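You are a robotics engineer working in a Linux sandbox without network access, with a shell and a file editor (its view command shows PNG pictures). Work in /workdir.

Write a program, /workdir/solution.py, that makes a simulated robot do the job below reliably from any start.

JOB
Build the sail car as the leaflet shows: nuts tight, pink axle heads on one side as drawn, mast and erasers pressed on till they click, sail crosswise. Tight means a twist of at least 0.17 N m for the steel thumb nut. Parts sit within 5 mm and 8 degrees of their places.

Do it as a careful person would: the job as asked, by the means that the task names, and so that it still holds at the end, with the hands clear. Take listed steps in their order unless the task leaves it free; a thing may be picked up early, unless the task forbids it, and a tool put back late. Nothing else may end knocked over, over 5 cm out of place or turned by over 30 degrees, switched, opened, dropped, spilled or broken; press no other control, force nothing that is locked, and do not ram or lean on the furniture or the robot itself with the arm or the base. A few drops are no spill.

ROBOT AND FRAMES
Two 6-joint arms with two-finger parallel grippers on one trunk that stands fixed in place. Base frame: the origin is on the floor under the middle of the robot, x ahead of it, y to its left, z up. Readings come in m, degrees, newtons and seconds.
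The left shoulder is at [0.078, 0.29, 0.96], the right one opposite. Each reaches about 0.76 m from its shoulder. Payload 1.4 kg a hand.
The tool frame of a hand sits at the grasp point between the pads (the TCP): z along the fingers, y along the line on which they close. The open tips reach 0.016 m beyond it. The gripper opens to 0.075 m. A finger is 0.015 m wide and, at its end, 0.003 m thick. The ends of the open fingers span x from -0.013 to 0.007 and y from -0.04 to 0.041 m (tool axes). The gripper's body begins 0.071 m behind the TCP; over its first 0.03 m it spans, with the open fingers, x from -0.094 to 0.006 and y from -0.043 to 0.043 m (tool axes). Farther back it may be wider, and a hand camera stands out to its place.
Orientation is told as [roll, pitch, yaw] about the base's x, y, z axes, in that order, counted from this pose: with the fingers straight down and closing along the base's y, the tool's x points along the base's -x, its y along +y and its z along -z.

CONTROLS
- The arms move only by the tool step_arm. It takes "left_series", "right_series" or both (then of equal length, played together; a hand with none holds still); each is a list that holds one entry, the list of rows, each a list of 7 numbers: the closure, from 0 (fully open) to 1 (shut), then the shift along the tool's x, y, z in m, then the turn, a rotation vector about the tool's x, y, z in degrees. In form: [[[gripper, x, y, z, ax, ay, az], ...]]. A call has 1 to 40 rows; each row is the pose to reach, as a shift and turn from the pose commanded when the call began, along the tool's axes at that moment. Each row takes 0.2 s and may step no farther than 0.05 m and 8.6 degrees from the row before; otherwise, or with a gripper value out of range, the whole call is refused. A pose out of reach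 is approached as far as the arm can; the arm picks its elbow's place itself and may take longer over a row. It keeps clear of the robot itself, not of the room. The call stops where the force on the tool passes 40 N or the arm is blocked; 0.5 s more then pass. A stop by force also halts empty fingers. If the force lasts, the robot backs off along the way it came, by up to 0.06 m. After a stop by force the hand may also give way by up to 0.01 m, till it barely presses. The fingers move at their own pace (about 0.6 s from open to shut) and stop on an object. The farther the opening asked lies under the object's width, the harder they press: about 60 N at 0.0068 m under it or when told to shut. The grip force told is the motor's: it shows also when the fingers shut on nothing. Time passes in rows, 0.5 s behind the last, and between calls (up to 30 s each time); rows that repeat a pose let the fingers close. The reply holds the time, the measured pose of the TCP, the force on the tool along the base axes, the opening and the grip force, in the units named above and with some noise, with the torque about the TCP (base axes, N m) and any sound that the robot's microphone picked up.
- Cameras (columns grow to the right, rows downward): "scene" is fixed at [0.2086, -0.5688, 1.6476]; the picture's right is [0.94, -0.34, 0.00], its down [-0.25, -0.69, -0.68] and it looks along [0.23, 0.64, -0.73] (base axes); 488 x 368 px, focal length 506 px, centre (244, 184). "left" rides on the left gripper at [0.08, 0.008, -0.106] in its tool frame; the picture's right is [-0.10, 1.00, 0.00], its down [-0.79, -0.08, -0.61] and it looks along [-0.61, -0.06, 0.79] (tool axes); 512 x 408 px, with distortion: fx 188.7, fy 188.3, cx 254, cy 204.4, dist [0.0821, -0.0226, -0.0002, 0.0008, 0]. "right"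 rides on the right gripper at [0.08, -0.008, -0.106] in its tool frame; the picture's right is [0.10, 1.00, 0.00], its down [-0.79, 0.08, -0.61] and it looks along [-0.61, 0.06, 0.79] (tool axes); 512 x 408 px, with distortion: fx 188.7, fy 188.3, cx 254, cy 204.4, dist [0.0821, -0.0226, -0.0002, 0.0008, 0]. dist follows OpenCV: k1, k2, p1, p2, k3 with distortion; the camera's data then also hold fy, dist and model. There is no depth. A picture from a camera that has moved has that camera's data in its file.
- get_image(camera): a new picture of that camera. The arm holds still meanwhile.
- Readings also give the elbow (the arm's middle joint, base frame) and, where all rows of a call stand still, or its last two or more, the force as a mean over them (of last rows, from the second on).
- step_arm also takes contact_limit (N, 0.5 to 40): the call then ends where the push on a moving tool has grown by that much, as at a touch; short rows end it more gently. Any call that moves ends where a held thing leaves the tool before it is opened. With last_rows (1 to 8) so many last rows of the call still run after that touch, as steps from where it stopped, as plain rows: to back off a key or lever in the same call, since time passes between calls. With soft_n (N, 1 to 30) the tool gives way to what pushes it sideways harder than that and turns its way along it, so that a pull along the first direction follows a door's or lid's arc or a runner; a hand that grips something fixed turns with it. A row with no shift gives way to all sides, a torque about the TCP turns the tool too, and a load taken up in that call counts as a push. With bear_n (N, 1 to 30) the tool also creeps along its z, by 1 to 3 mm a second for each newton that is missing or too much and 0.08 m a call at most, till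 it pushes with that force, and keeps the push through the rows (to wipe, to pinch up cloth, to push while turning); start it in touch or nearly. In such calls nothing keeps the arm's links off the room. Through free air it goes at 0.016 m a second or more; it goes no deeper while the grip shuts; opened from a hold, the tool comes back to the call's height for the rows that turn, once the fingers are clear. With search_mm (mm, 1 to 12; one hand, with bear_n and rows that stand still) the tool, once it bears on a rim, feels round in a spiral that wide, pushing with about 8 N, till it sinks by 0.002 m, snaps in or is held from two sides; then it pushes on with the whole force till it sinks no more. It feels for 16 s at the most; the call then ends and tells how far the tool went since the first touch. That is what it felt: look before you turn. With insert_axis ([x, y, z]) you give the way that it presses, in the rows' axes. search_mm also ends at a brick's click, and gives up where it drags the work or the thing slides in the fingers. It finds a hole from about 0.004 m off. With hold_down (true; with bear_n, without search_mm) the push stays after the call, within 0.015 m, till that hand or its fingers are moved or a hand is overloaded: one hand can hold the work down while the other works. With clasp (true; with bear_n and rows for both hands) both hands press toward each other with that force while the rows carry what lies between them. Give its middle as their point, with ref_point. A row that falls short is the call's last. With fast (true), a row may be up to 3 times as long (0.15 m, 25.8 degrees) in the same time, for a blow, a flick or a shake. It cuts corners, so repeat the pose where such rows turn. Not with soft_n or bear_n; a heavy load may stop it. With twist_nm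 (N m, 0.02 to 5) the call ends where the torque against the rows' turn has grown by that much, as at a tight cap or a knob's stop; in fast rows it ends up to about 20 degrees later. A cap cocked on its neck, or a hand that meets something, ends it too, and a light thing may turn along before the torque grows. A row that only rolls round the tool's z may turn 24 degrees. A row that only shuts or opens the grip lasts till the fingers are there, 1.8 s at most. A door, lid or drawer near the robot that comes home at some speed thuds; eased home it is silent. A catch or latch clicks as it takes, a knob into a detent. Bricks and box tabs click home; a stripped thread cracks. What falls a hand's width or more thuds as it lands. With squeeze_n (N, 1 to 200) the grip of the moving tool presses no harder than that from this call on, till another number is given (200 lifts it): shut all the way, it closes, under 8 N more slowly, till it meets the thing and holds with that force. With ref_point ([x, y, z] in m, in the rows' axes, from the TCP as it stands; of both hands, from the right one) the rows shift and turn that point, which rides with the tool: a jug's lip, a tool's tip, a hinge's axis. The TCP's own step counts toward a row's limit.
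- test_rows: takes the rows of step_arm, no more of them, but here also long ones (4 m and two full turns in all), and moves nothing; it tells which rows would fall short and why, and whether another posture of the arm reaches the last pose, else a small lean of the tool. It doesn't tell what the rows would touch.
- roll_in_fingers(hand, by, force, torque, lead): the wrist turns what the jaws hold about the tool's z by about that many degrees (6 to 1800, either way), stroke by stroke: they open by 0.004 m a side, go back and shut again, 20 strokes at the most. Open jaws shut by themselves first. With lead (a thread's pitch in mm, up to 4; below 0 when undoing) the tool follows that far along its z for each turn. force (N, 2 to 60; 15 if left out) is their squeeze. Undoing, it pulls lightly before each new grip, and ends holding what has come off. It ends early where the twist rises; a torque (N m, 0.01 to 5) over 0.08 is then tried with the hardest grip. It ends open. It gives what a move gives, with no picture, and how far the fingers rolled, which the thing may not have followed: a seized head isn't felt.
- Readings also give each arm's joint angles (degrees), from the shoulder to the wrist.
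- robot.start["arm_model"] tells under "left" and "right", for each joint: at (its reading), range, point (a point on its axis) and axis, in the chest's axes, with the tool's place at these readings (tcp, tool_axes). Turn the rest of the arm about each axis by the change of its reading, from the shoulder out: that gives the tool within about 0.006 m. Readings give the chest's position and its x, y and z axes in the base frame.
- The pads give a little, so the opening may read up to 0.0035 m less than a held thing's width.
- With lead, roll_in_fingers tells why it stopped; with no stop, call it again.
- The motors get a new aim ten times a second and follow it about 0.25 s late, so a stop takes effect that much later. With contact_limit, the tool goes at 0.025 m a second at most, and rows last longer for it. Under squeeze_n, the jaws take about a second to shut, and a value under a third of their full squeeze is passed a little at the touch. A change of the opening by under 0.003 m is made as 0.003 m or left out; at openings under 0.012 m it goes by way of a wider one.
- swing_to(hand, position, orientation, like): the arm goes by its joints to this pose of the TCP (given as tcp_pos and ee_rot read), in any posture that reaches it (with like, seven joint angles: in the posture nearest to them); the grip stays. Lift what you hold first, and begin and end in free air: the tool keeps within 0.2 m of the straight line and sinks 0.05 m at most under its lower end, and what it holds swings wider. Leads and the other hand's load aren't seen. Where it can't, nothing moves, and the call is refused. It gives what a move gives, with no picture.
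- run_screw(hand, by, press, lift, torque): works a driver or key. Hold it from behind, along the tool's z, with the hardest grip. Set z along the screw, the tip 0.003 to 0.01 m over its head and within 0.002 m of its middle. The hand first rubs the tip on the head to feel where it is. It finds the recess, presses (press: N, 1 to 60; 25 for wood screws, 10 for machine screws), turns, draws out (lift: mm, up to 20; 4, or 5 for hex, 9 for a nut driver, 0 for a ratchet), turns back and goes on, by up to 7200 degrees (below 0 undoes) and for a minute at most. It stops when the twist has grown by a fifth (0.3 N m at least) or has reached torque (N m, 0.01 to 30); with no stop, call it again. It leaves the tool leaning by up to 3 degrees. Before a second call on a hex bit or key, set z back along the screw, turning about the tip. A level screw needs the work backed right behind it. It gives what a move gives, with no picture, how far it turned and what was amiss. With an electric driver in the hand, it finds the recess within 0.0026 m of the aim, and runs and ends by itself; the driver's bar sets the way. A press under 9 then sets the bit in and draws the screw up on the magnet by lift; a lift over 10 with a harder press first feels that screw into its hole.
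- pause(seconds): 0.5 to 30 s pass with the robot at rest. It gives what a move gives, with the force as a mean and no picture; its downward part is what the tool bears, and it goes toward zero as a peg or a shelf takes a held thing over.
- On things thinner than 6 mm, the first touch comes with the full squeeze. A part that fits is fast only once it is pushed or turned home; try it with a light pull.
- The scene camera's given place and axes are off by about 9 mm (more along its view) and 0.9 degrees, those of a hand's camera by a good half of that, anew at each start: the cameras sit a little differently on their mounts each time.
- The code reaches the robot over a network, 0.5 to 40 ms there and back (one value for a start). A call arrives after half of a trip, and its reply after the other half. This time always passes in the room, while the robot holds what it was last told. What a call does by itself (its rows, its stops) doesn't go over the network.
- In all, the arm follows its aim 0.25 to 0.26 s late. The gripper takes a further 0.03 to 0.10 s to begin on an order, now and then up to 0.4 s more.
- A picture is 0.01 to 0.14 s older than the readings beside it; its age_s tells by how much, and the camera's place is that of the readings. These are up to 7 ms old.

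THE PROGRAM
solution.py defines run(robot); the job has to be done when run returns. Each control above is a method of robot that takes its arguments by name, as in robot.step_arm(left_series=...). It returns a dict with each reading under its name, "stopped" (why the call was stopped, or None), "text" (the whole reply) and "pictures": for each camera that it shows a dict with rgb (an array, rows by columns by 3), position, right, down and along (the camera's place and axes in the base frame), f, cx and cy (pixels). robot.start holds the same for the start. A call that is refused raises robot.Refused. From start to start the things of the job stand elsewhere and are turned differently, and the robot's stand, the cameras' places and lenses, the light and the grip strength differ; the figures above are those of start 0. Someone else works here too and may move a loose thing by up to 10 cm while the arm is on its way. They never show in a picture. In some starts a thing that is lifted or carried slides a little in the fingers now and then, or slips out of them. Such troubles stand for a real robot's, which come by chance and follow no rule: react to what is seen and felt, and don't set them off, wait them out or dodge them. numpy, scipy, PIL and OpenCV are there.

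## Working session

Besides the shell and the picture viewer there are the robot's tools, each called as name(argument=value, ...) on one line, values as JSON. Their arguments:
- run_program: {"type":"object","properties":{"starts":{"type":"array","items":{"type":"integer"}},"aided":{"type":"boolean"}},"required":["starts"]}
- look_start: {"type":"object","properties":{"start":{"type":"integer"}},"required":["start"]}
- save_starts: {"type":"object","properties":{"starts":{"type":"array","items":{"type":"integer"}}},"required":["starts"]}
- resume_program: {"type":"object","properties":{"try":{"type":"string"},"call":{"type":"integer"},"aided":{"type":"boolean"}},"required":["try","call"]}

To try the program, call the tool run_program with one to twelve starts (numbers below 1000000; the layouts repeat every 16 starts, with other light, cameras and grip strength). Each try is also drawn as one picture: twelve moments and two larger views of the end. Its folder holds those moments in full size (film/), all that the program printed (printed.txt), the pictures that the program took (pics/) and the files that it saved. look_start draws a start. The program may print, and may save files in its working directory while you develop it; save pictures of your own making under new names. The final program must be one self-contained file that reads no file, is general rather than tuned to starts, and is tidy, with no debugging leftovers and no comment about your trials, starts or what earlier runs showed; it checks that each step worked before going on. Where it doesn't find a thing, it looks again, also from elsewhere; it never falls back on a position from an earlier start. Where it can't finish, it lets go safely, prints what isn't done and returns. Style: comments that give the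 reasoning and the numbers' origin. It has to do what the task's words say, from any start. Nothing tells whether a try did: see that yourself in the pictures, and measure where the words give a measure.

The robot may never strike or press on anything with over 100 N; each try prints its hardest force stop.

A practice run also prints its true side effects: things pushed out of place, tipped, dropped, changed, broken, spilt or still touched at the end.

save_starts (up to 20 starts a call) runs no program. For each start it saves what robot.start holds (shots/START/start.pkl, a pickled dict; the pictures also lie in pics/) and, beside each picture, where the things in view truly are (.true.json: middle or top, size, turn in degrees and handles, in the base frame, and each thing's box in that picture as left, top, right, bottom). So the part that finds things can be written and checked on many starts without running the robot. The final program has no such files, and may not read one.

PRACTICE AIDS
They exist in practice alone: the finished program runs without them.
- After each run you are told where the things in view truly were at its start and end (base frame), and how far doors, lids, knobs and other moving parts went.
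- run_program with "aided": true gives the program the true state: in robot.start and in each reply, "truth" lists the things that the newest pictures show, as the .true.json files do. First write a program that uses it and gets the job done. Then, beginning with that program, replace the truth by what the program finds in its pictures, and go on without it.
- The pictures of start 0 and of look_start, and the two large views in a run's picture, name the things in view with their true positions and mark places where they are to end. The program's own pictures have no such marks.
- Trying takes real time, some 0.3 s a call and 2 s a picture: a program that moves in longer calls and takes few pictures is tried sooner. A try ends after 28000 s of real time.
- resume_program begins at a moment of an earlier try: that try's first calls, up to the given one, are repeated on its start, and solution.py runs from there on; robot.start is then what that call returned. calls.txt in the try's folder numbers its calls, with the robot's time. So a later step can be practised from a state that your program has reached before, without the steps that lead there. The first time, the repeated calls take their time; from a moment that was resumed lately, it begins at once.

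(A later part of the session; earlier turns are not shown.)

```bash
cd /workdir; cat src/a_head.py src/b_vision.py
```

```text
import itertools

import cv2
import numpy as np
from scipy.spatial import ConvexHull
from scipy.spatial.transform import Rotation

X, Y, Z = np.eye(3)


# ---------------------------------------------------------------------------------------------
# Poses: 4 x 4 matrices. Lengths are in mm and angles in degrees, except at the robot's calls.
# ---------------------------------------------------------------------------------------------

def unit(v):
    v = np.asarray(v, float)
    return v / np.maximum(np.linalg.norm(v, axis=-1, keepdims=True), 1e-12)


def turn(vector):
    """The rotation matrix of a rotation vector in degrees."""
    return cv2.Rodrigues(np.radians(np.asarray(vector, float)))[0]


def turn_of(R):
    """The rotation vector, in degrees, of a rotation matrix or a pose."""
    return Rotation.from_matrix(R[:3, :3]).as_rotvec(degrees=True)


def pose(p=(0, 0, 0), R=None):
    T = np.eye(4)
    T[:3, 3] = p
    if R is not None:
        T[:3, :3] = R
    return T


def inv(T):
    return pose(-T[:3, :3].T @ T[:3, 3], T[:3, :3].T)


def apply(T, points):
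    return np.asarray(points, float) @ T[:3, :3].T + T[:3, 3]


def nudge(step):
    """The pose of six numbers: a shift and a rotation vector."""
    return pose(step[:3], turn(step[3:]))


def offset(A, B):
    """The six numbers that lead from pose A to pose B, in A's axes."""
    D = inv(A) @ B
    return np.r_[D[:3, 3], turn_of(D)]


def shifted(T, shift):
    return pose(shift) @ T


def turned(T, vector, about):
    """T after a rotation about a point; vector and point are in the frame that T is given in."""
    R = turn(vector)
    return pose(about - R @ about, R) @ T


def angle(a, b):
    return np.degrees(np.arccos(np.clip(unit(a) @ unit(b), -1, 1)))


def swing(a, b):
    """The shortest rotation vector that takes direction a to direction b."""
    axis = np.cross(unit(a), unit(b))
    if np.linalg.norm(axis) < 1e-9:
        axis = np.cross(a, X if abs(unit(a)[0]) < 0.9 else Y)
    return unit(axis) * angle(a, b)


def along(p, direction):
    """A pose at p whose z axis has the given direction."""
    return pose(p, turn(swing(Z, direction)))


def rms(values):
    return float(np.sqrt(np.mean(np.square(values))))


# ---------------------------------------------------------------------------------------------
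# Seeing: things are built of convex solids, and their edges are fitted to a picture's edges.
# ---------------------------------------------------------------------------------------------

STEP = 1.0          # mm between the points laid on a solid's edges
GAMMA = 2.2         # pixel values go with this root of the light
SPACING = 2.5       # px between those of them that are used in a picture


class Hull:
    """A convex solid with flat faces. paint is its colour on top and at the sides."""

    def __init__(self, corners, paint, seen=True):
        self.corners, self.paint, self.seen = np.array(corners, float), paint, seen
        self.middle = self.corners.mean(0)
        self.reach = np.linalg.norm(self.corners - self.middle, axis=1).max()
        self.hull = ConvexHull(self.corners)
        self.planes = np.unique(self.hull.equations.round(7), axis=0)

    def edges(self):
        """Rows of: point, tangent, the normals of the two faces, running number."""
        rows, hull = [], self.hull
        for i, face in enumerate(hull.simplices):
            for k, j in enumerate(hull.neighbors[i]):
                n1, n2 = hull.equations[i, :3], hull.equations[j, :3]
                if j > i and n1 @ n2 < 0.99999:
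                    a, b = self.corners[np.delete(face, k)]
                    n = max(1, round(np.linalg.norm(b - a) / STEP))
                    points = a + np.outer((np.arange(n) + 0.5) / n, b - a)
                    rows.append(np.c_[points, np.tile(np.r_[unit(b - a), n1, n2], (n, 1)), np.arange(n) - n // 2])
        return np.vstack(rows)

    def outline(self, eye):
        return np.zeros((0, 13))

    def cast(self, eye, rays):
        """How far each ray goes till it enters the solid, and the normal there."""
        rate = rays @ self.planes[:, :3].T
        rate[np.abs(rate) < 1e-12] = 1e-12
        t = -(self.planes[:, :3] @ eye + self.planes[:, 3]) / rate
        entering = np.where(rate < 0, t, -np.inf)
        face, enter = entering.argmax(1), entering.max(1)
        hit = (enter > 0) & (enter < np.where(rate > 0, t, np.inf).min(1))
        return np.where(hit, enter, np.inf), self.planes[face, :3]

    def distance(self, points):
        return (points @ self.planes[:, :3].T + self.planes[:, 3]).max(1)


class Round:
    """A cylinder or cone from a to b with the radii r0 and r1."""

    def __init__(self, a, b, r0, r1, paint, seen=True):
        a, b = np.array(a, float), np.array(b, float)
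        self.frame, self.length = along(a, b - a), np.linalg.norm(b - a)
        self.r0, self.slope, self.paint, self.seen = r0, (r1 - r0) / self.length, paint, seen
        self.middle, self.reach = (a + b) / 2, np.hypot(self.length / 2, max(r0, r1))

    def _rows(self, around, height, tangent, cap):
        out = np.c_[np.cos(around), np.sin(around), 0 * around]
        side = unit(out - self.slope * Z)
        points = out * (self.r0 + self.slope * height)[:, None] + np.outer(height, Z)
        R = self.frame[:3, :3].T
        other = np.tile(cap * Z, (len(out), 1)) if cap else -side
        return np.c_[apply(self.frame, points), unit(tangent(out)) @ R, side @ R, other @ R,
                     np.arange(len(out)) - len(out) // 2]

    def edges(self):
        rows = []
        for height, cap in ((0, -1), (self.length, 1)):
            n = max(8, round(2 * np.pi * (self.r0 + self.slope * height) / STEP))
            rows.append(self._rows(np.arange(n) * 2 * np.pi / n, np.full(n, height), lambda o: np.cross(Z, o), cap))
        return np.vstack(rows)

    def outline(self, eye):
        """The two lines where the side turns away from the eye."""
        x, y, z = apply(inv(self.frame), eye)
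        cosine = (self.r0 + self.slope * z) / max(np.hypot(x, y), 1e-9)
        n = round(self.length / STEP)
        if abs(cosine) >= 1 or n < 2:
            return np.zeros((0, 13))
        height = (np.arange(n) + 0.5) / n * self.length
        return np.vstack([self._rows(np.full(n, np.arctan2(y, x) + s * np.arccos(cosine)), height,
                                     lambda o: Z + self.slope * o, 0) for s in (-1, 1)])

    def cast(self, eye, rays):
        o, d, k = apply(inv(self.frame), eye), rays @ self.frame[:3, :3], self.slope
        r = self.r0 + k * o[2]
        a = d[:, 0] ** 2 + d[:, 1] ** 2 - (k * d[:, 2]) ** 2
        b = d[:, 0] * o[0] + d[:, 1] * o[1] - k * r * d[:, 2]
        with np.errstate(all='ignore'):
            t = (-b - np.sqrt(b * b - a * (o[0] ** 2 + o[1] ** 2 - r * r))) / a
            height = o[2] + t * d[:, 2]
            t = np.where((t > 0) & (height >= 0) & (height <= self.length), t, np.inf)
            level = np.where(d[:, 2] > 0, 0, self.length)
            tc = (level - o[2]) / d[:, 2]
            cap = (tc > 0) & (tc < t) & (np.hypot(o[0] + tc * d[:, 0], o[1] + tc * d[:, 1]) <= self.r0 + k * level)
        t = np.where(cap, tc, t)
        side = unit(unit((o + d * np.minimum(t, 1e6)[:, None]) * [1, 1, 0]) - k * Z)
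        return t, np.where(cap[:, None], -np.sign(d[:, 2:]) * Z, side) @ self.frame[:3, :3].T

    def distance(self, points):
        x, y, z = apply(inv(self.frame), points).T
        return np.maximum(np.hypot(x, y) - self.r0 - self.slope * np.clip(z, 0, self.length),
                          np.maximum(-z, z - self.length))


def box(x, y, z, paint, seen=True):
    return Hull(list(itertools.product(x, y, z)), paint, seen)


def rod(z0, z1, r0, r1, paint, at=(0, 0), seen=True):
    return Round((*at, z0), (*at, z1), r0, r1, paint, seen)


class Thing:
    """Solids that move as one, and their pose T in the board's frame."""

    def __init__(self, name, solids, T=None):
        self.name, self.solids, self.T = name, solids, np.eye(4) if T is None else T
        self.middles = np.array([s.middle for s in solids])
        self.reaches = np.array([s.reach for s in solids])
        self._edges = None

    @property
    def p(self):
        return self.T[:3, 3]

    @property
    def axis(self):
        return self.T[:3, 2]

    def at(self, height):
        return self.p + height * self.axis

    def edges(self, eye):
        """The edge points that face the eye, in the thing's own frame, each with its solid's number."""
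        def numbered(rows_of):
            rows = [(rows_of(s), i) for i, s in enumerate(self.solids) if s.seen]
            return np.vstack([np.zeros((0, 14))] + [np.c_[r, np.full(len(r), i)] for r, i in rows])
        if self._edges is None:
            self._edges = numbered(lambda s: s.edges())
        eye, E = apply(inv(self.T), eye), self._edges
        sight = eye - E[:, :3]
        facing = ((sight * E[:, 6:9]).sum(1) > 0) | ((sight * E[:, 9:12]).sum(1) > 0)
        return np.vstack([E[facing], numbered(lambda s: s.outline(eye))])

    def distance(self, points, within=30.0):
        """The least distance of the points from the thing (below 0 inside it), capped at `within`."""
        points = apply(inv(self.T), points)
        near = np.linalg.norm(points[:, None] - self.middles, axis=2).min(0) < self.reaches + within
        return min([within] + [self.solids[i].distance(points).min() for i in np.flatnonzero(near)])


def render(things, eye, rays, skip=None):
    """For each unit ray: the distance to the first solid, its colour, and the thing's number."""
    far, colour, owner = np.full(len(rays), np.inf), np.full((len(rays), 3), np.nan), np.full(len(rays), -1)
    for n, thing in enumerate(things):
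        o, d = apply(inv(thing.T), eye), rays @ thing.T[:3, :3]
        to = thing.middles - o
        square = (to * to).sum(1) - thing.reaches ** 2
        near = (to @ d.T) > np.where(square > 0, np.sqrt(np.abs(square)), -np.inf)[:, None]
        if skip is not None:
            own = np.flatnonzero(skip[0] == n)
            near[skip[1][own], own] = False
        for k in np.flatnonzero(near.any(1)):
            i = np.flatnonzero(near[k])
            t, normal = thing.solids[k].cast(o, d[i])
            first = t < far[i]
            i = i[first]
            top, side = np.array(thing.solids[k].paint, float)
            up = np.clip(normal[first] @ thing.T[2, :3], -0.4, 1)
            far[i], colour[i], owner[i] = t[first], side * (top / side) ** up[:, None], n
    return far, colour, owner


def tone(rgb):
    """Logarithmic colours: their differences hardly depend on the light or the colour cast."""
    return np.log(rgb + 18.0)


def weigh(step):
    """Shadows change brightness, not hue: so brightness counts less in a colour step."""
    return step - 0.55 * step.mean(-1, keepdims=True)


class View:
    """A picture and the pose T of its camera (x right, y down, z along the view)."""

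    def __init__(self, picture):
        self.rgb = np.asarray(picture['rgb'], np.float32)[..., :3]
        self.size = np.array(self.rgb.shape[1::-1])
        self.f = np.array([picture['f'], picture.get('fy', picture['f'])], float)
        self.centre = np.array([picture['cx'], picture['cy']]) - 0.5     # pixel (0, 0) spans 0 to 1
        self.lens = np.r_[picture.get('dist', np.zeros(5)), np.zeros(5)][:5]
        u, _, v = np.linalg.svd(np.c_[picture['right'], picture['down'], picture['along']])
        self.read = pose(1000 * np.asarray(picture['position']), u @ v)
        self.T = self.read.copy()
        self.light = cv2.GaussianBlur((self.rgb / 255) ** GAMMA, (0, 0), 0.7)

    def pixels(self, points):
        """Pixels of points given in the camera's frame; far outside the picture if they aren't in view."""
        xy = points[..., :2] / np.maximum(points[..., 2:], 1e-6)
        r2 = (xy * xy).sum(-1)
        outside, r2 = r2 > 3.2, np.minimum(r2, 3.2)
        k1, k2, p1, p2, k3 = self.lens
        x, y = xy[..., 0], xy[..., 1]
        gain = 1 + r2 * (k1 + r2 * (k2 + r2 * k3))
        xy = np.stack([x * gain + 2 * p1 * x * y + p2 * (r2 + 2 * x * x),
                       y * gain + 2 * p2 * x * y + p1 * (r2 + 2 * y * y)], -1)
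        return np.where(outside[..., None], -1e4, xy * self.f + self.centre)

    def project(self, points):
        return self.pixels(apply(inv(self.T), points))

    def rays(self, pixels):
        K = np.array([[self.f[0], 0, self.centre[0]], [0, self.f[1], self.centre[1]], [0, 0, 1]])
        xy = cv2.undistortPoints(np.asarray(pixels, float).reshape(-1, 1, 2), K, self.lens)[:, 0]
        return unit(np.c_[xy, np.ones(len(xy))]) @ self.T[:3, :3].T

    def inside(self, pixels, margin=3):
        return np.all((pixels >= margin) & (pixels <= self.size - 1 - margin), axis=-1)

    def sample(self, pixels, image=None):
        """The light (or another image) at a table (rows by columns by 2) of pixels."""
        return cv2.remap(self.light if image is None else image, pixels.astype(np.float32), None,
                         cv2.INTER_CUBIC, borderMode=cv2.BORDER_REPLICATE)


def edges_of(view, things, wanted, spacing=SPACING):
    """The edges of `wanted` that the view should show, with all `things` in the way or behind them."""
    eye, rows = view.T[:3, 3], [np.zeros((0, 9))]
    for n, thing in enumerate(things):
        if thing in wanted:
            E = thing.edges(eye)
            points, tangents = apply(thing.T, E[:, :3]), E[:, 3:6] @ thing.T[:3, :3].T
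            px = view.project(points)
            run = view.project(points + 0.1 * STEP * tangents) - px
            stride = np.maximum(1, np.round(0.1 * spacing / np.maximum(np.linalg.norm(run, axis=1), 1e-3)))
            keep = view.inside(px) & (E[:, 12] % stride == 0) & (stride < 4 * spacing)
            rows.append(np.c_[points, px, unit(run[:, ::-1] * [1, -1]), np.full(len(E), n), E[:, 13]][keep])
    rows = np.vstack(rows)
    if len(rows):
        sight = rows[:, :3] - eye
        far = render(things, eye, unit(sight), rows[:, 7:].T.astype(int))[0]
        rows = rows[far > np.linalg.norm(sight, axis=1) - 0.3]
    step, plain = np.zeros((0, 3)), np.zeros(0)
    if len(rows):
        across = rows[:, None, 3:5] + np.array([-2.4, -0.5, 0.5, 2.4])[:, None] * rows[:, None, 5:7]
        colours = tone(render(things, eye, view.rays(across))[1]).reshape(-1, 4, 3)
        steps = np.nan_to_num(weigh(np.diff(colours, axis=1)))
        step, sizes = steps[:, 1], np.linalg.norm(steps, axis=2)
        # An edge with another one close beside it is blurred into it and so counts less.
        plain = 1 / (1 + (3 * (sizes[:, 0] + sizes[:, 2]) / np.maximum(sizes[:, 1], 1e-3)) ** 2)
    keep = np.linalg.norm(step, axis=1) > 0.12
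    rows = rows[keep]
    return Edges(view, rows[:, :3], rows[:, 5:7], step[keep], plain[keep], rows[:, 7:].astype(int))


class Edges:
    """Points on edges, with the edge's normal in the picture and the colour step along that normal."""

    def __init__(self, view, points, normal, step, plain, source=None):
        self.view, self.points, self.normal, self.step, self.plain = view, points, normal, step, plain
        self.source = source

    def __len__(self):
        return len(self.points)

    def search(self, px, reach):
        """Looks across each edge within `reach` px: the best place, and how well it fits (0 to 1)."""
        s = np.arange(-reach - 1.5, reach + 1.51, 0.5)
        line = px[:, None] + s[:, None] * self.normal[:, None]
        side = (self.normal[:, ::-1] * [1, -1])[:, None]
        colours = np.maximum(sum(self.view.sample(line + k * side) for k in (-1, 0, 1)) / 3, 0)
        tones, size = tone(255 * colours ** (1 / GAMMA)), np.linalg.norm(self.step, axis=1)
        step = weigh(tones[:, 4:] - tones[:, :-4])
        match = (step * unit(self.step)[:, None]).sum(2)
        likeness = np.clip(match / np.maximum(np.linalg.norm(step, axis=2), 1e-6), 0, 1)
        fit = np.clip(match / (0.3 * size[:, None] + 0.03), 0, 1) * likeness ** 2
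        # The lens blurs light, not pixel values: so the place itself is taken from the light.
        i = np.arange(len(px))
        peaks = (match[:, 1:-1] >= match[:, :-2]) & (match[:, 1:-1] > match[:, 2:])
        best = (peaks * fit[:, 1:-1] * np.exp(-0.5 * (s[3:-3] / reach) ** 2) * (2 + np.tanh(match[:, 1:-1]))).argmax(1) + 1
        plain = colours[:, 4:] - colours[:, :-4]
        slope = (plain * unit(plain[i, best])[:, None]).sum(2)
        top = best
        for _ in range(2):
            top = np.clip(top + np.stack([slope[i, top + k] for k in (-1, 0, 1)]).argmax(0) - 1, 1, slope.shape[1] - 2)
        a, b, c = slope[i, top - 1], slope[i, top], slope[i, top + 1]
        fine = 0.5 * (a - c) / np.minimum(a - 2 * b + c, -1e-9)
        good = peaks[i, best - 1] & (np.abs(fine) <= 0.6) & self.view.inside(px)
        return px + (s[top + 2] + 0.5 * np.clip(fine, -1, 1))[:, None] * self.normal, fit[i, best] * good

    def agreement(self, px, blur):
        """For many guesses of the points' pixels (guesses by points by 2): how well the picture agrees."""
        tones = weigh(tone(cv2.GaussianBlur(self.view.rgb, (0, 0), blur)))
        slopes = np.dstack(np.gradient(tones, axis=(1, 0))).reshape(-1, 6).astype(np.float32) * 2.5 * blur
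        size = np.linalg.norm(self.step, axis=1)
        wanted = ((self.normal[:, :, None] * unit(self.step)[:, None]).reshape(-1, 6)).astype(np.float32)
        scores = []
        for part in np.array_split(px, max(1, px.size // 400000)):
            at = np.clip(np.rint(part).astype(int), 0, self.view.size - 1)
            found = slopes[at[..., 1] * self.view.size[0] + at[..., 0]]
            match = np.einsum('gpk,pk->gp', found, wanted)
            likeness = np.clip(match / (np.sqrt(np.einsum('gpk,gpk->gp', found, found)) + 1e-6), 0, 1)
            scores.append((np.clip(match / (0.5 * size + 0.05), 0, 1) * likeness ** 2 * self.view.inside(part, 0)).mean(1))
        return np.concatenate(scores)


def settle(pixels_of, sets, information, reaches, start=None):
    """
    Fits a few numbers to edges. pixels_of(numbers) gives the pixels of each set's points; `information`
    (an inverse covariance) holds the numbers near 0. Returns them, their covariance, and the share of
    the edges that were found.
    """
    n = len(information)
    x = np.zeros(n) if start is None else np.array(start, float)
    normal, plain = np.vstack([e.normal for e in sets]), np.concatenate([e.plain for e in sets])
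    for reach in reaches:
        px = pixels_of(x)
        found, fit = (np.concatenate(a) for a in zip(*[e.search(p, reach) for e, p in zip(sets, px)]))
        px = np.vstack(px)
        J = np.stack([((np.vstack(pixels_of(x + 0.01 * d)) - px) * normal).sum(1) / 0.01 for d in np.eye(n)], 1)
        fit = fit * (np.abs(J).max(1) < 1e3)
        gap, dx = ((found - px) * normal).sum(1), np.zeros(n)
        for scale in np.geomspace(reach / 1.5, max(0.45, reach / 6), 6):
            # Neighbouring points err alike, so each counts as if it were good to 1 px only.
            weight = fit * (0.15 + 0.85 * plain) / (1 + ((gap - J @ dx) / scale) ** 2) ** (1 if reach > 3 else 1.5)
            H = J.T @ (J * weight[:, None]) + information
            dx = np.linalg.solve(H, J.T @ (gap * weight) - information @ x)
        x = x + dx
    hits = (fit > 0.3) & (np.abs(gap - J @ dx) < 1.0)
    return x, np.linalg.inv(H), float((hits * plain).sum() / max(plain.sum(), 1e-6))
```

```bash
cd /workdir; cat dev/kin.py dev/geo.py; cat tmp/P.json
```

```text
import numpy as np
from scipy.spatial.transform import Rotation as Rot
DOWN = np.diag([-1.0, 1.0, -1.0])
def rx(a): a=np.radians(a); c,s=np.cos(a),np.sin(a); return np.array([[1,0,0],[0,c,-s],[0,s,c]])
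def ry(a): a=np.radians(a); c,s=np.cos(a),np.sin(a); return np.array([[c,0,s],[0,1,0],[-s,0,c]])
def rz(a): a=np.radians(a); c,s=np.cos(a),np.sin(a); return np.array([[c,-s,0],[s,c,0],[0,0,1]])
L1, L2, BEND, L4, L5, OFF = 0.264, 0.25224, 13.76, 0.074, 0.1665, 0.02
SIDE = 0.044
LO = np.array([-148, -88, 2, -88, 2, -118.]); HI = np.array([173, 118, 175, 88, 178, 118.])
def fk(q, sg):
    """sg=+1 left, -1 right"""
    A = rz(-sg*q[0]); p = np.array([0.06, sg*0.3, 0.96]) + A[:,0]*OFF
    p = p + L1*(A@ry(q[1]))[:,2] + L2*(A@ry(q[1]+q[2]-BEND))[:,2]
    B = A@ry(q[1]+q[2]+q[3]); p = p + L4*B[:,2]
    C = B@rx(-sg*(q[4]-90)); p = p + L5*C[:,2]
    R = C@rz(-sg*q[5])
    return p + SIDE*R[:,0], R
def ik(p, R, sg):
    w = np.array(p) - L5*R[:,2] - SIDE*R[:,0] - [0.06, sg*0.3, 0.96]
    az = np.degrees(np.arctan2(w[1], w[0])); M = rz(-az)@R
    z = M[:,2]; pit = np.degrees(np.arctan2(z[0], z[2])) % 360; a5 = -np.degrees(np.arcsin(z[1]))
    N = (ry(pit)@rx(a5)).T@M; a6 = np.degrees(np.arctan2(N[1,0], N[0,0]))
    r = np.hypot(w[0], w[1]) - OFF - L4*np.sin(np.radians(pit)); h = w[2] - L4*np.cos(np.radians(pit))
    d = np.hypot(r, h); c = (d*d - L1*L1 - L2*L2)/(2*L1*L2)
    e = np.arccos(np.clip(c, -1, 1)); q2 = np.degrees(np.arctan2(r, h) - np.arctan2(L2*np.sin(e), L1+L2*np.cos(e))); q3 = np.degrees(e)+BEND
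    return np.array([-sg*az, q2, q3, pit-q2-q3, 90-sg*a5, -sg*a6]), L1+L2-d
def ok(p, R, sg, m=2, s=0.004):
    q, slack = ik(p, R, sg)
    return slack > s and np.all(q > LO+m) and np.all(q < HI-m)
# parametrised kit geometry for fitting
P0 = dict(bx=150, by=350, bt=11,
 cx0=-85, cx1=85, cw=35, cz0=14, cz1=32, nx=120, nw=18, nz=32, gx=57, gw=6.5, gz=19, sx=27, sr=3, sz=52, hx=103, hr=6,
 side_x=22, side_y0=35.5, side_y1=45, side_z=26, rear_x0=-96, rear_x1=-85.5, rear_y=25, rear_z=26, fr_x0=120.5, fr_x1=130, fr_y=18, fr_z=26,
 f_x=21, f_y0=36, f_y1=59, f_b=3, f_by=3, f_z=5, wf_x=21, wf_y=10, wf_b=3, wf_by=3, wf_z=5,
 wr=25.5, wt=6.5, whr=9, wh=11, wb=6, wz=25.5, wbl=24.5,
 dl=80, dw=28, dz0=8, dz1=16, dh=27, dhr=3.5, dx=-115, dy=-255,
 alead=4.5, aleadr=2, mlead=4.5, mleadr=2, ar=5.6, ahr=8.5, ah=14, al=160, acone=15, atip=1.0, az=17, ay=320, ax=120,
 mr=5.6, ml=162, mcone=15, mtip=1.2, mc0=55, mc1=60, mcr=8, mb=12, mbz=20,
 sw=45.5, sh=75, st=1, str=7.5, stb=6.2, ss0=18, ss1=35,
 er=8, el=37, ec=12, etip=4, eb=5.5, ey=18.5, ef_x=10, ef_y=22, ef_b=2.5, ef_z=3,
 nr=12, nh=14, nhr=3,
 v_y0=205, v_y1=290, v_hy=3.5, v_x0=2, v_x1=14, v_z0=12, v_z1=18, ds_x=31, ds_y=45, ds_hy=4, sup_x=70, sup_y=25,
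 lx0=-147, lx1=-129, ly=46, pegx=125, pegy=105, pegr=5, pegz=4,
)
def G(t, s=None): return (t, s if s is not None else tuple(0.6 * np.array(t)))
PAINT = dict(board=G((85,115,135),(70,60,45)), table=G((175,175,135)), ply=G((190,190,155),(65,60,40)), groove=G((120,120,100),(70,65,45)), wood=G((140,115,80),(65,50,30)),
  steel=G((170,180,190),(100,110,120)), dark=G((35,35,30),(30,30,25)), tyre=G((170,185,165),(105,120,105)), blue=G((30,60,140),(20,40,95)), hub=G((130,115,80),(85,75,50)), green=G((55,160,95),(25,90,45)),
  yellow=G((185,175,55),(130,120,30)), pink=G((185,130,185),(130,85,130)), tip=G((185,175,130),(140,125,90)), purple=G((100,60,160),(65,35,110)), white=G((195,210,215),(125,135,135)), red=G((160,50,50),(115,35,35)), orange=G((205,125,45),(140,80,25)), label=G((190,205,205)), hand=G((55,62,66),(35,40,40)))
def frame(x, y, hx, hy, bx, by, z):
    W = PAINT['wood']
    return [box((x-hx, x-hx+bx), (y-hy, y+hy), (0, z), W), box((x+hx-bx, x+hx), (y-hy, y+hy), (0, z), W),
            box((x-hx+bx, x+hx-bx), (y-hy, y-hy+by), (0, z), W), box((x-hx+bx, x+hx-bx), (y+hy-by, y+hy), (0, z), W)]
def build(P, nuts=(), orange=None):
    from types import SimpleNamespace
    g = SimpleNamespace(**P); C = SimpleNamespace(**PAINT)
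    b = [box((-g.bx, g.bx), (-g.by, g.by), (-g.bt, 0), C.board), box((-190, 190), (-400, 400), (-30, -g.bt), C.table, False),
         box((g.lx0, g.lx1), (-g.ly, g.ly), (0, 0.2), C.label),
         box((-g.side_x, g.side_x), (g.side_y0, g.side_y1), (0, g.side_z), C.wood), box((-g.side_x, g.side_x), (-g.side_y1, -g.side_y0), (0, g.side_z), C.wood),
         box((g.rear_x0, g.rear_x1), (-g.rear_y, g.rear_y), (0, g.rear_z), C.wood), box((g.fr_x0, g.fr_x1), (-g.fr_y, g.fr_y), (0, g.fr_z), C.wood),
         box((120-g.mb, 120+g.mb), (-170-g.mb, -170+g.mb), (0, g.mbz), C.wood), rod(0, g.pegz, g.pegr, g.pegr, C.wood, (g.pegx, g.pegy))]
    for sx in (-1, 1):
        for sy in (-1, 1): b += frame(sx*g.gx, sy*(g.f_y0+g.f_y1)/2, g.f_x, (g.f_y1-g.f_y0)/2, g.f_b, g.f_by, g.f_z)
    WH = [(0, 190), (0, 270), (-25, -190), (-25, -270)]
    for x, y in WH: b += frame(x, y, g.wf_x, g.wf_y, g.wf_b, g.wf_by, g.wf_z)
    for y in (-190, -270): b += frame(50, y, g.ef_x, g.ef_y, g.ef_b, g.ef_b, g.ef_z)
    for x in (-g.ax, g.ax):
        for y in (g.v_y0, g.v_y1):
            for xx, zz in (((x-g.v_x1, x-g.v_x0), g.v_z1), ((x+g.v_x0, x+g.v_x1), g.v_z1), ((x-g.v_x0, x+g.v_x0), 12)): b.append(box(xx, (y-g.v_hy, y+g.v_hy), (0, zz), C.wood))
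    for s in (-1, 1): b.append(box((g.dx-g.ds_x, g.dx+g.ds_x), (g.dy+s*g.ds_y-g.ds_hy, g.dy+s*g.ds_y+g.ds_hy), (0, g.dz0), C.wood))
    b.append(box((-85.5, 120.5), (-g.fr_y, g.fr_y), (0, 14), C.wood))
    T = [Thing('board', b)]
    w = (-g.cw, g.cw); z = (g.cz0, g.cz1)
    T.append(Thing('chassis', [box((g.cx0, -g.gx-g.gw), w, z, C.ply), box((-g.gx+g.gw, g.gx-g.gw), w, z, C.ply), box((g.gx+g.gw, g.cx1), w, z, C.ply),
        box((-g.gx-g.gw, -g.gx+g.gw), w, (g.cz0, g.gz), C.groove), box((g.gx-g.gw, g.gx+g.gw), w, (g.cz0, g.gz), C.groove),
        box((g.cx1, g.nx), (-g.nw, g.nw), (g.cz0, g.nz), C.ply), rod(g.cz1, g.sz, g.sr, g.sr, C.steel, (-g.sx, 0)), rod(g.cz1, g.sz, g.sr, g.sr, C.steel, (g.sx, 0)),
        rod(g.nz-1, g.nz+0.05, g.hr, g.hr, C.dark, (g.hx, 0))]))
    for x, y in WH:
        T.append(Thing('wheel', [rod(-g.wt, g.wt, g.wr, g.wr, C.tyre), rod(-g.wt-0.1, g.wt+0.1, g.wbl, g.wbl, C.blue), rod(-g.wh, g.wh, g.whr, g.whr, C.hub), rod(-g.wh-.05, g.wh+.05, g.wb, g.wb, C.dark)], along((x, y, g.wz), Y)))
    T.append(Thing('deck', [box((-g.dw, g.dw), (-g.dl, g.dl), (g.dz0, g.dz1), C.green)] + [rod(g.dz1-1, g.dz1+.05, g.dhr, g.dhr, C.dark, (0, s*g.dh)) for s in (-1, 1)], pose((g.dx, g.dy, 0))))
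    for x in (-g.ax, g.ax):
        T.append(Thing('axle', [rod(0, g.ah, g.ahr, g.ahr, C.pink), rod(g.ah, g.al-g.acone, g.ar, g.ar, C.yellow), rod(g.al-g.acone, g.al-g.alead, g.ar, g.aleadr, C.tip), rod(g.al-g.alead, g.al, g.aleadr, g.atip, C.dark)], along((x, g.ay, g.az), -Y)))
    T.append(Thing('mast', [rod(0, g.ml-g.mcone, g.mr, g.mr, C.purple), rod(g.ml-g.mcone, g.ml-g.mlead, g.mr, g.mleadr, C.tip), rod(g.ml-g.mlead, g.ml, g.mleadr, g.mtip, C.purple), rod(g.mc0, g.mc1, g.mcr, g.mcr, C.tyre)], pose((120, -170, 0))))
    T.append(Thing('sail', [box((-g.st, g.st), (-g.sw, g.sw), (0, g.sh), C.white), rod(0, g.sh, g.str, g.str, C.white), rod(g.sh-1, g.sh+.05, g.stb, g.stb, C.dark)] +
        [box((-g.st-.1, g.st+.1), (s*g.ss0, s*g.ss1), (0, g.sh), C.red) for s in (-1, 1)], pose((120, -275, 0))))
    def eraser(c): return [rod(0, g.el-g.ec, g.er, g.er, c), rod(g.el-g.ec, g.el, g.er, g.etip, c), rod(-.05, 1, g.eb, g.eb, C.dark)]
    for y in (-190, -270): T.append(Thing('hub', eraser(C.white), along((50, y+g.ey, g.er), -Y)))
    for p in nuts: T.append(Thing('nut', [rod(0, g.nh, g.nr, g.nr, C.steel), rod(g.nh-1, g.nh+.05, g.nhr, g.nhr, C.dark)], pose((*p, 0))))
    if orange is not None:
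        d = turn(Z*orange[2])@X
        T.append(Thing('orange', eraser(C.orange), along(np.r_[orange[:2], g.er] - d*g.el/2, d)))
    return T
def rough_hand(gap):
    h = gap/2; H = PAINT['hand']; S = [box((-96, 9), (-48, 48), (-200, -62), H, False)]
    for s in (-1, 1):
        S.append(Hull([(x, s*y, z) for x, y, z in [(9,h-2,19),(-15,h-2,19),(9,h+7,19),(-15,h+7,19),(9,h-2,-70),(-96,h-2,-70),(9,h+32,-65),(-96,h+32,-70),(12,h+26,-25)]], H, False))
    return S
def tool_of(view, side):
    sg = 1 if side == 'left' else -1
    u, _, v = np.linalg.svd(np.array([[-sg*.0984, .9951, 0], [-.789, -sg*.078, -.609], [-.606, -sg*.06, .793]]).T)
    return view.T @ inv(pose((80, sg*8, -106), u@v))
def overlay(view, things, z=2, crop=None, all_edges=False):
    im = cv2.resize(view.rgb.astype(np.uint8), None, fx=z, fy=z, interpolation=cv2.INTER_CUBIC)
    e = edges_px(view, things, things, 1.5 if z > 2 else 2.5)
    for p in e.px:
        q = np.rint((p+0.5)*z-0.5).astype(int); im[q[1], q[0]] = (255, 0, 0)
        if z > 2: im[q[1]:q[1]+2, q[0]:q[0]+2] = (255, 0, 0)
    if crop: im = im[int(crop[1]*z):int(crop[3]*z), int(crop[0]*z):int(crop[2]*z)]
    return im

def edges_px(view, *a):
    e = edges_of(view, *a); e.px = view.project(e.points); e.owner, e.solid = e.source.T; return e
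{"bx": 150, "by": 350, "bt": 11.172700414064298, "cx0": -84.85128335088923, "cx1": 84.80560324220043, "cw": 34.924531714735785, "cz0": 14.66901291856777, "cz1": 32.05838004116583, "nx": 120.09241909628007, "nw": 19.87474681370476, "nz": 32.08670001241199, "gx": 58.0772192531462, "gw": 5.841908149417334, "gz": 20.956423620522838, "sx": 28.03448630451654, "sr": 2.9990649809165757, "sz": 51.07706659838566, "hx": 102.49060225433249, "hr": 5.750997765643971, "side_x": 25.832045019851215, "side_y0": 35.7690183283124, "side_y1": 45.37621366382396, "side_z": 25.958766568317557, "rear_x0": -97.55042162138312, "rear_x1": -85.6992533191747, "rear_y": 23.844903952265092, "rear_z": 21.79007242487888, "fr_x0": 121.0429029367201, "fr_x1": 132.56193688586018, "fr_y": 23.90942018803156, "fr_z": 22.263856291355523, "f_x": 21.944258691479373, "f_y0": 35.84752109599055, "f_y1": 59.10159212309885, "f_b": 3.6969818923920292, "f_by": 3.2850919593207926, "f_z": 5.8143031688105165, "wf_x": 22.04852967020209, "wf_y": 12.128587504878228, "wf_b": 2.8479870949562973, "wf_by": 3.3222235753630405, "wf_z": 5.867108585076188, "wr": 25.617498108737323, "wt": 5.820587474651552, "whr": 9.279912562012814, "wh": 10.684452551916175, "wb": 6.328134779973999, "wz": 25.798964733117398, "wbl": 24.69773899373244, "dl": 79.85451847733141, "dw": 27.906129629240958, "dz0": 8.409165766105394, "dz1": 16.106166738120812, "dh": 27.89722124700676, "dhr": 4.260044887462626, "dx": -115.13939772104139, "dy": -255.03967513919073, "alead": 4.093884824058492, "aleadr": 1.9590764963921403, "mlead": 4.682273713859849, "mleadr": 2.6864821281169986, "ar": 4.839210151345072, "ahr": 8.254123735496911, "ah": 13.827172463313088, "al": 158.18233749796485, "acone": 14.45804339396969, "atip": 1.284983405996832, "az": 17.144134429922268, "ay":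 318.48064118636694, "ax": 120.19678666111683, "mr": 5.369545367421737, "ml": 162.38404576806448, "mcone": 14.969057861618646, "mtip": 0.4446500085324576, "mc0": 54.924187153730394, "mc1": 59.89965075662122, "mcr": 7.586848431574946, "mb": 12.724181288057476, "mbz": 22.14601669630136, "sw": 45.607433230509066, "sh": 74.9095924107766, "st": 0.8694925995474294, "str": 7.145226208982433, "stb": 5.188476991634608, "ss0": 18.765488900131228, "ss1": 34.307487678533256, "er": 8.33556950872979, "el": 36.769361975260004, "ec": 8.31677472821093, "etip": 3.801964609985788, "eb": 6.6936101939080555, "ey": 18.14770645687099, "ef_x": 11.916088853739893, "ef_y": 23.141897764937234, "ef_b": 3.1941802413324973, "ef_z": 3.175342553350845, "nr": 11.823948364075436, "nh": 13.87056074412075, "nhr": 3.5441492556241387, "v_y0": 204.98421165606675, "v_y1": 285.065578653667, "v_hy": 3.820085559631659, "v_x0": 5.583062388085992, "v_x1": 13.943344401603254, "v_z0": 13.193814831520223, "v_z1": 16.645758240453866, "ds_x": 30.084457005723344, "ds_y": 49.81273866091326, "ds_hy": 3.8013786267573053, "sup_x": 70, "sup_y": 25, "lx0": -145.17828935443515, "lx1": -131.12620407206197, "ly": 59.943548393324825, "pegx": 125.04581419460732, "pegy": 105.18768135265879, "pegr": 4.634622710094729, "pegz": 7.395575466707923, "nk": 3.0175656272818205, "nb": 10.919340218318204}
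```

```bash
cd /workdir; cat dev/wire.py dev/t1.py dev/base.py dev/e3.py dev/armfit2.py dev/sheet.py
```

```text
exec(open('dev/ba.py').read().rsplit('if __name__',1)[0])
import kin, glob
from scipy.optimize import least_squares
def tcp(o, s): return pose(1000*np.array(o[s+'_tcp_pos']), Rotation.from_euler('xyz', o[s+'_ee_rot'], degrees=True).as_matrix()@kin.DOWN)
def runviews(run):
    log = pickle.load(open(run+'/log.pkl','rb')); out = []
    for n,k,o in log:
        if 'left_tcp_pos' in o: last = o
        if n == 'get_image' and k['camera'] != 'scene':
            s = k['camera']; v = View(o['pictures'][s]); v.side = s; v.gap = 1000*last[s+'_finger_gap']; v.M = inv(tcp(last, s))@v.read; out.append(v)
    return out
groups = {}
for st in range(16):
    d = pickle.load(open(f'shots/{st}/start.pkl','rb'))
    for s in ('left','right'):
        v = View(d['pictures'][s]); v.side = s; v.gap = 75.; v.M = inv(tcp(d, s))@v.read; groups[st, s] = [v]
r3, r4, r5 = runviews('runs/003_start0'), runviews('runs/004_start15'), runviews('runs/005_start15')
for v in r3[1:7]+r3[-3:]: groups[0, v.side].append(v)
for v in [r4[k] for k in (3,5,12,13,17,25,27,34,35,37,39,41)]+r5[:3]+r5[4:13:2]: groups[15, v.side].append(v)
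print(np.array([g[0].M[:3,3] for k,g in groups.items() if k[1]=='left']).std(0), groups[0,'left'][0].M, groups[0,'right'][0].M)
LINES = [(-1,'x',[(493,112),(396,231),(110,491),(58,569),(270,722)],1), (-1,'y',[(514,118),(527,161),(527,329),(517,576),(523,660)],-1),
 (1,'x',[(950,70),(1034,166),(1272,349),(1346,423),(1478,604),(1290,786)],-1), (1,'y',[(934,85),(932,123),(948,238),(998,518)],1),
 (1,'x',[(990,532),(775,540)],1), (1,'x',[(728,566),(726,652)],1), (0,'x',[(535,670),(718,660)],-1), (0,'x',[(309,874),(285,948)],1), (0,'x',[(1251,846),(1284,935)],-1)]
v0 = r3[6]; v0.T = v0.M; W = []
for f, pl, pts, sgn in LINES:
    r = v0.rays((np.array(pts)+[280,660]+.5)/4-.5); o = v0.T[:3,3]
    t = ((7 if f else -2)-o[0])/r[:,0] if pl == 'x' else (f*37.5-o[1])/r[:,1]
    Pw = o+r*t[:,None]
    if len(pts) > 4 and pl == 'x': Pw[-1] = o+r[-1]*(Pw[-2,1]-o[1])/r[-1,1]
    Pw[:,1] -= f*37.5; W.append((f, Pw if sgn > 0 else Pw[::-1].copy(), pl))
V0 = np.vstack([w[1] for w in W]); seg = []; k = 0; fin = []
for f, Pw, pl in W:
    for i in range(len(Pw)-1):
        n = max(2, int(np.linalg.norm(np.diff(v0.project(Pw[i:i+2]+[0,f*37.5,0]),axis=0))/2.5))
        for t in (np.arange(n)+.5)/n: seg.append((k+i, t, f))
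    k += len(Pw); fin += [(f, pl)]*len(Pw)
seg = np.array(seg); si = seg[:,0].astype(int); tt = seg[:,1:2]; ff = seg[:,2]
def pts(Vx, v, dt=0):
    Pw = Vx[si]*(1-tt-dt)+Vx[si+1]*(tt+dt)+np.outer(ff*v.gap/2, Y)
    return Pw*[1, 1 if v.side == 'left' else -1, 1]
Vx = V0.copy(); mounts = {k: np.zeros(6) for k in groups}; PR = np.array([3,3,3,.33,.33,.33])
def wire_edges(v, Vx):
    Pw = pts(Vx, v); run = v.project(pts(Vx, v, .01))-v.project(Pw)
    n = unit(run[:, ::-1]*[-1, 1])*(1 if v.side == 'left' else -1)
    return Edges(v, Pw, n, np.tile(weigh(np.ones(3)*.9), (len(Pw), 1)), np.ones(len(Pw)))
for k, g in groups.items():
    for v in g: v.T = g[0].M
    es = [wire_edges(v, Vx) for v in g if v.gap > 70]; e = es[0]
    G = np.array(list(itertools.product(np.arange(-8,8.1,1.5), repeat=3)))
    sc = sum(e.agreement(np.array([e.view.pixels(apply(inv(g[0].M), e.points)-d) for d in G]), 2) for e in es[:3])
    mounts[k][:3] = G[sc.argmax()]
keys = list(groups)
for reach in (5, 5, 4, 4, 3, 3, 3, 3, 2, 2, 2, 2, 2, 1.5, 1.5, 1.5):
    nV = Vx.size; N = nV+6*len(keys); H = np.zeros((N,N)); b = np.zeros(N); res = []; shares = []
    for gi, k in enumerate(keys):
        for v in groups[k]:
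            M = groups[k][0].M; v.T = M@nudge(mounts[k]); e = wire_edges(v, Vx); px = v.project(e.points); found, fit = e.search(px, reach)
            if v.gap < 70: fit = fit*((si < 4) | ((si >= 10) & (si < 14)) | ((v.gap > 30) & (si < 19)) | (ff == 0) & (si > 25))
            gap = ((found-px)*e.normal).sum(1); J = np.zeros((len(px), nV+6))
            for a in range(3):
                d = ((v.project(e.points+.01*np.eye(3)[a]*[1, 1 if v.side == 'left' else -1, 1])-px)*e.normal).sum(1)/.01
                J[np.arange(len(px)), si*3+a] += d*(1-tt[:,0]); J[np.arange(len(px)), si*3+3+a] += d*tt[:,0]
            for a in range(6): J[:, nV+a] = ((v.pixels(apply(inv(M@nudge(mounts[k]+.01*np.eye(6)[a])), e.points))-px)*e.normal).sum(1)/.01
            w = fit/(1+(gap/max(.45, reach/3))**2)**1.5*3; idx = np.r_[np.arange(nV), nV+6*gi+np.arange(6)]
            H[np.ix_(idx,idx)] += J.T@(J*w[:,None]); b[idx] += J.T@(gap*w); res.append(gap[fit > .5]); shares.append(((fit > .3) & (abs(gap) < 1)).mean())
    pr = np.r_[np.concatenate([[1/15**2, 1/.05**2, 1/15**2] if pl == 'y' else [1/.7**2 if f and x0 > 0 else 1/3**2, 1/15**2, 1/15**2] for (f, pl), x0 in zip(fin, V0[:,0])]), np.tile(1/PR**2, len(keys))]; damp = np.r_[np.full(nV, .1), np.zeros(6*len(keys))]
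    x = np.linalg.solve(H+np.diag(pr+damp), b-pr*np.r_[(Vx-V0).ravel(), np.concatenate([mounts[k] for k in keys])])
    Vx += x[:nV].reshape(-1,3)
    for gi, k in enumerate(keys): mounts[k] += x[nV+6*gi:][:6]
    if reach == 1.5: print(reach, np.median(np.abs(np.concatenate(res))).round(3), np.min(shares).round(2), np.mean(shares).round(2))
k = 0
for f, Pw, pl in W: print(f, pl, Vx[k:k+len(Pw)].round(1).tolist()); k += len(Pw)
Ms = np.array([mounts[k] for k in keys]); print('mount mean', Ms[::2].mean(0), Ms[1::2].mean(0), 'sd', Ms.std(0)); print(mounts[15,'left'], mounts[15,'right'])
pickle.dump((W, Vx, mounts), open('tmp/wire.pkl','wb'))

P = {**P0, **json.load(open('tmp/P.json'))}; things = mk(P); B = pose((448,95,751))
for v in r5[:4]:
    v.T = inv(B)@v.read@nudge(mounts[15,'right']); locate(v, things+[Thing('hand', rough_hand(0), tool_of(v, v.side))], things)
    Tt = v.T@inv(groups[15,'right'][0].M@nudge(mounts[15,'right'])); print('tool', Tt[:3,3], Tt[:3,2], 'read', (inv(B)@v.read@inv(v.M))[:3,3], offset(inv(B)@v.read@inv(v.M), Tt))
print([(k, np.round(s,2)) for k,s in zip([k for k in keys for v in groups[k]], shares) if s < .5])
import sys, pickle, time; sys.path.insert(0,'dev')
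for f in ('src/a_head.py','src/b_vision.py','dev/geo.py'): exec(open(f).read())
from sheet import *
np.set_printoptions(precision=2,suppress=True,linewidth=160)
def locate(view, things, wanted, coarse=True):
    if coarse:
        e = edges_px(view, things, wanted, 8); Pc = apply(inv(view.T), e.points)
        c = np.zeros(3)
        for span, st, blur in ((7.5, 1.5, 4), (1.5, .5, 2)):
            g = np.arange(-span, span+.01, st); W = c + np.array(list(itertools.product(g, g, g[np.abs(g) < 4.6])))
            piv = np.array([0, 80, -50.])
            px = np.array([view.pixels((Pc-piv)@turn(w)+piv) for w in W]); sc = e.agreement(px, blur); c = W[sc.argmax()]
        view.T = view.T @ turned(np.eye(4), c, piv)
    for reaches in ((7, 5, 3), (3, 2, 1.5)):
        e = edges_px(view, things, wanted); Pc = apply(inv(view.T), e.points)
        x, C, share = settle(lambda x: [view.pixels(apply(inv(nudge(x)), Pc))], [e], np.diag(1/np.array([8,8,8,3,3,3.])**2), reaches)
        view.T = view.T @ nudge(x)
    return share, len(e), np.sqrt(np.diag(C))
if __name__ == '__main__':
    Ps = pics('runs/004_start15')[:34]
    things = build(P0, [(-132,51),(-131,-14)], (115,59,73))
    B = pose((448,95,751)); V = []
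    for k,(i,c,p) in enumerate(Ps):
        v = View(p); v.side = c; v.read = inv(B) @ v.read; v.T = v.read.copy(); t=time.time()
        h = Thing('hand', rough_hand(75), tool_of(v, c))
        r = locate(v, things+[h], things)
        print(k, c, r, offset(tool_of(type('o',(),{'T':v.read}), c), tool_of(v, c)), round(time.time()-t,2)); V.append(v)
    pickle.dump([v.T for v in V], open('tmp/poses.pkl','wb'))
    sheet([overlay(V[k], things, 2, (0,0,512,220)) for k in (9,14,22,26)], 2, 'tmp/a.png')
import time, pickle, os, sys, cv2
np.set_printoptions(precision=4, suppress=True, linewidth=160)
def rpy(r, p, y): return Rot.from_euler('xyz', [r, p, y], degrees=True).as_matrix() @ DOWN
def to_rpy(R): return Rot.from_matrix(R @ DOWN).as_euler('xyz', degrees=True)
LOG = []
class Rec:
    def __init__(s, robot): s.r = robot; s.start = robot.start; s.Refused = robot.Refused; LOG.append(('start', {}, robot.start))
    def __getattr__(s, n):
        f = getattr(s.r, n)
        def g(**k):
            o = f(**k); LOG.append((n, k, o)); return o
        return g
def dump(): pickle.dump(LOG, open('log.pkl', 'wb'))
class Arm:
    def __init__(s, robot, side):
        s.robot, s.side = robot, side; s.take(robot.start); s.g = 0.0; s.sg = 1 if side == 'left' else -1
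        s.cp, s.cR = s.p.copy(), s.R.copy()
    def take(s, o):
        s.o = o
        s.p = np.array(o[s.side + '_tcp_pos']); s.R = rpy(*o[s.side + '_ee_rot']); s.f = np.array(o[s.side + '_force'])
        s.q = np.delete(o[s.side + '_joint angles'], 2); s.gap = o[s.side + '_finger_gap']
    def send(s, poses, **k):
        rows = [[s.g, *(s.cR.T @ (p - s.cp)), *Rot.from_matrix(s.cR.T @ R).as_rotvec(degrees=True)] for p, R in poses]
        o = s.robot.step_arm(**{s.side + '_series': [[list(map(float, r)) for r in rows]]}, **k)
        s.cp, s.cR = poses[-1]; s.take(o)
        print(s.side, 'cmd', s.cp, to_rpy(s.cR).round(1), 'err', ((s.p - s.cp) * 1000).round(1), 'dq', (s.q - ik(s.cp, s.cR, s.sg)[0]).round(1), 'f', s.f, 'gap', s.gap, o['stopped'], [k for k in o if 'reach' in k])
        if o['stopped']: s.cp, s.cR = s.p.copy(), s.R.copy()
        return o
    def go(s, p, R=None, g=None, step=0.04, hold=1, **k):
        if R is None: R = s.cR
        if g is not None: s.g = g
        p = np.array(p, float)
        if not ok(p, R, s.sg, 1): print('UNREACHABLE', p, to_rpy(R), ik(p, R, s.sg)); return None
        d = p - s.cp; w = Rot.from_matrix(s.cR.T @ R).as_rotvec()
        n = int(max(1, np.ceil(np.linalg.norm(d) / step), np.ceil(np.degrees(np.linalg.norm(w)) / 7)))
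        return s.send([(s.cp + d * t, s.cR @ Rot.from_rotvec(w * t).as_matrix()) for t in np.minimum(np.arange(1, n + 1 + hold) / n, 1)], **k)
    def goq(s, p, R, g=None):
        if g is not None: s.g = g
        p = np.array(p, float)
        if not ok(p, R, s.sg, 1): print('UNREACHABLE', p, to_rpy(R), ik(p, R, s.sg)); return None
        q0, q1 = ik(s.cp, s.cR, s.sg)[0], ik(p, R, s.sg)[0]
        for n in range(1, 39):
            P = [fk(q0 + (q1 - q0) * t, s.sg) for t in np.arange(n + 1) / n]
            if all(np.linalg.norm(a[0] - b[0]) < 0.04 and Rot.from_matrix(a[1].T @ b[1]).magnitude() < np.radians(7.5) for a, b in zip(P, P[1:])): break
        return s.send(P[1:] + P[-1:])
    def look(s): return s.robot.get_image(camera=s.side)
def run(robot):
    robot = Rec(robot)
    try:
        B = np.array([0.448, 0.095, 0])
        L, R = Arm(robot, 'left'), Arm(robot, 'right')
        def pause(a, t):
            a.take(robot.pause(seconds=t)); print('  pause', t, ((a.p - a.cp) * 1000).round(1), a.f)
        print('CREEP'); R.goq(B + (-0.02, -0.12, 0.86), rpy(0, -20, 0))
        for t in (.5, .5, 1, 2, 4): pause(R, t)
        print('STEPS')
        for d in ((2,0,0),(2,0,0),(-2,0,0),(0,2,0),(0,2,0),(0,-2,0),(0,0,2),(0,0,2),(0,0,-2),(0,0,-1),(0,0,-1)):
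            p0 = R.p.copy(); R.go(R.cp + np.array(d) / 1000, hold=0); print('   asked', d, 'moved', ((R.p - p0) * 1000).round(1))
        print('INTEGRAL')
        for tgt, Rt in ((B + (0.05, -0.1, 0.85), rpy(0, -30, 0)), (B + (-0.05, -0.1, 0.80), rpy(0, -10, 0))):
            R.goq(tgt, Rt)
            for i in range(6):
                R.go(R.cp + 0.8 * (tgt - R.p), Rot.from_rotvec(0.8 * Rot.from_matrix(Rt @ R.R.T).as_rotvec()).as_matrix() @ R.cR, hold=1)
                print('   left over', ((R.p - tgt) * 1000).round(1), Rot.from_matrix(R.R @ Rt.T).as_rotvec(degrees=True).round(1))
        print('PRESS'); R.go(R.cp, g=1.0, hold=4); R.look()
        R.go(B + (-0.05, -0.1, 0.75), contact_limit=8); print(R.o['text']); R.cp, R.cR = R.p.copy(), R.R.copy(); R.look()
        for i in range(5):
            R.go(R.cp - [0, 0, 0.005], hold=2); print('   ', R.p, R.o['right_ft_torque'])
            if R.o['stopped']: break
            if i % 2: R.look()
        R.go(R.p + [0, 0, 0.06], g=0)
        R.goq(B + (-0.15, -0.25, 0.95), rpy(0, -10, 0))
        print('VIEWS')
        for g, pit, yaw in ((0, 10, -10), (1, 10, -10), (0.5, 10, 40), (0.75, 10, -70), (0.3, 10, 85)):
            L.goq(B + (-0.05, 0.09, 0.83), rpy(0, -pit, yaw), g=g); pause(L, 1); L.look()
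            R.goq(B + (-0.04, -0.05, 0.86), rpy(0, -35, 40)); R.look()
    finally:
        dump()
import sys, pickle; sys.path.insert(0,'dev')
exec(open('src/a_head.py').read()); import kin
from scipy.optimize import least_squares
np.set_printoptions(precision=2,suppress=True,linewidth=160)
D = pickle.load(open('tmp/arm.pkl','rb')); B = pose((448,95,751))
def F(q,sg): p,R=kin.fk(q,sg); return pose(p*1000,R)
def grav(q,sg):
    def U(q):
        T=F(q,sg); a=np.radians(q[1]); b=np.radians(q[1]+q[2]-13.76)
        ze=264*np.cos(a); zw=ze+252*np.cos(b)
        return (1.5*ze/2+1.0*(ze+zw)/2+0.5*zw+1.0*(apply(T,[-40,0,-130])[2]-960))*9.81e-3
    return np.array([(U(q+.01*d)-U(q-.01*d))/np.radians(.02) for d in np.eye(6)])
for side, sg in (('left',1),('right',-1)):
    S=[d for d in D if d[0]==side and d[3][:3].max()<.7]
    M0=inv(F(S[0][4],sg))@B@S[0][2]
    for name,pr in (('offs',[3,0,0,0,5,0]),('offs+grav',[3,1,0,0,5,0]),('+lin',[3,1,2,0,5,0]),('+base',[3,1,0,0,5,5]),('all',[3,1,2,2,5,5])):
        def res(x):
            x=x.reshape(6,6)*np.array(pr)[:,None]; r=[]
            for s,T,read,sd,q in S:
                q=kin.ik((B@read@inv(M0))[:3,3]/1000,(B@read@inv(M0))[:3,:3],sg)[0] if 0 else q
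                dq=x[0]+x[1]*grav(q,sg)+x[2]*np.radians(q-[0,35,90,35,90,0])+x[3]*np.radians(q-[0,35,90,35,90,0])**2
                k=np.array([1,1,1,.1,.1,.1])
                Tp=turned(pose(x[5][:3])@F(q+dq,sg),x[5][3:]*.1,np.array([60,300*sg,960.]))@M0@nudge(x[4]*k)
                r.append(offset(Tp,B@T)/[.3,.3,.3,.1,.1,.1])
            return np.array(r)
        o=least_squares(lambda x: np.r_[res(x).ravel(),x],np.zeros(36))
        r=res(o.x)*[.3,.3,.3,.1,.1,.1]
        print(side,name,'rms',np.sqrt((r**2).mean(0)))
        if name in('offs+grav','all'): print((o.x.reshape(6,6)*np.array(pr)[:,None])[np.array(pr)>0])
import sys, pickle, numpy as np, cv2
from PIL import Image
def pics(run):
    log=pickle.load(open(f'{run}/log.pkl','rb'))
    return [(i,k['camera'],o['pictures'][k['camera']]) for i,(n,k,o) in enumerate(log) if n=='get_image']
def sheet(ims, cols, out, z=1, labels=None):
    ims=[cv2.resize(np.ascontiguousarray(i),None,fx=z,fy=z,interpolation=cv2.INTER_CUBIC) for i in ims]
    h=max(i.shape[0] for i in ims); w=max(i.shape[1] for i in ims)
    rows=-(-len(ims)//cols); m=np.zeros((rows*h,cols*w,3),np.uint8)
    for n,i in enumerate(ims):
        if labels: cv2.putText(i,str(labels[n]),(4,16),0,0.55,(255,255,0),2)
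        m[n//cols*h:n//cols*h+i.shape[0],n%cols*w:n%cols*w+i.shape[1]]=i
    Image.fromarray(m).save(out)
```

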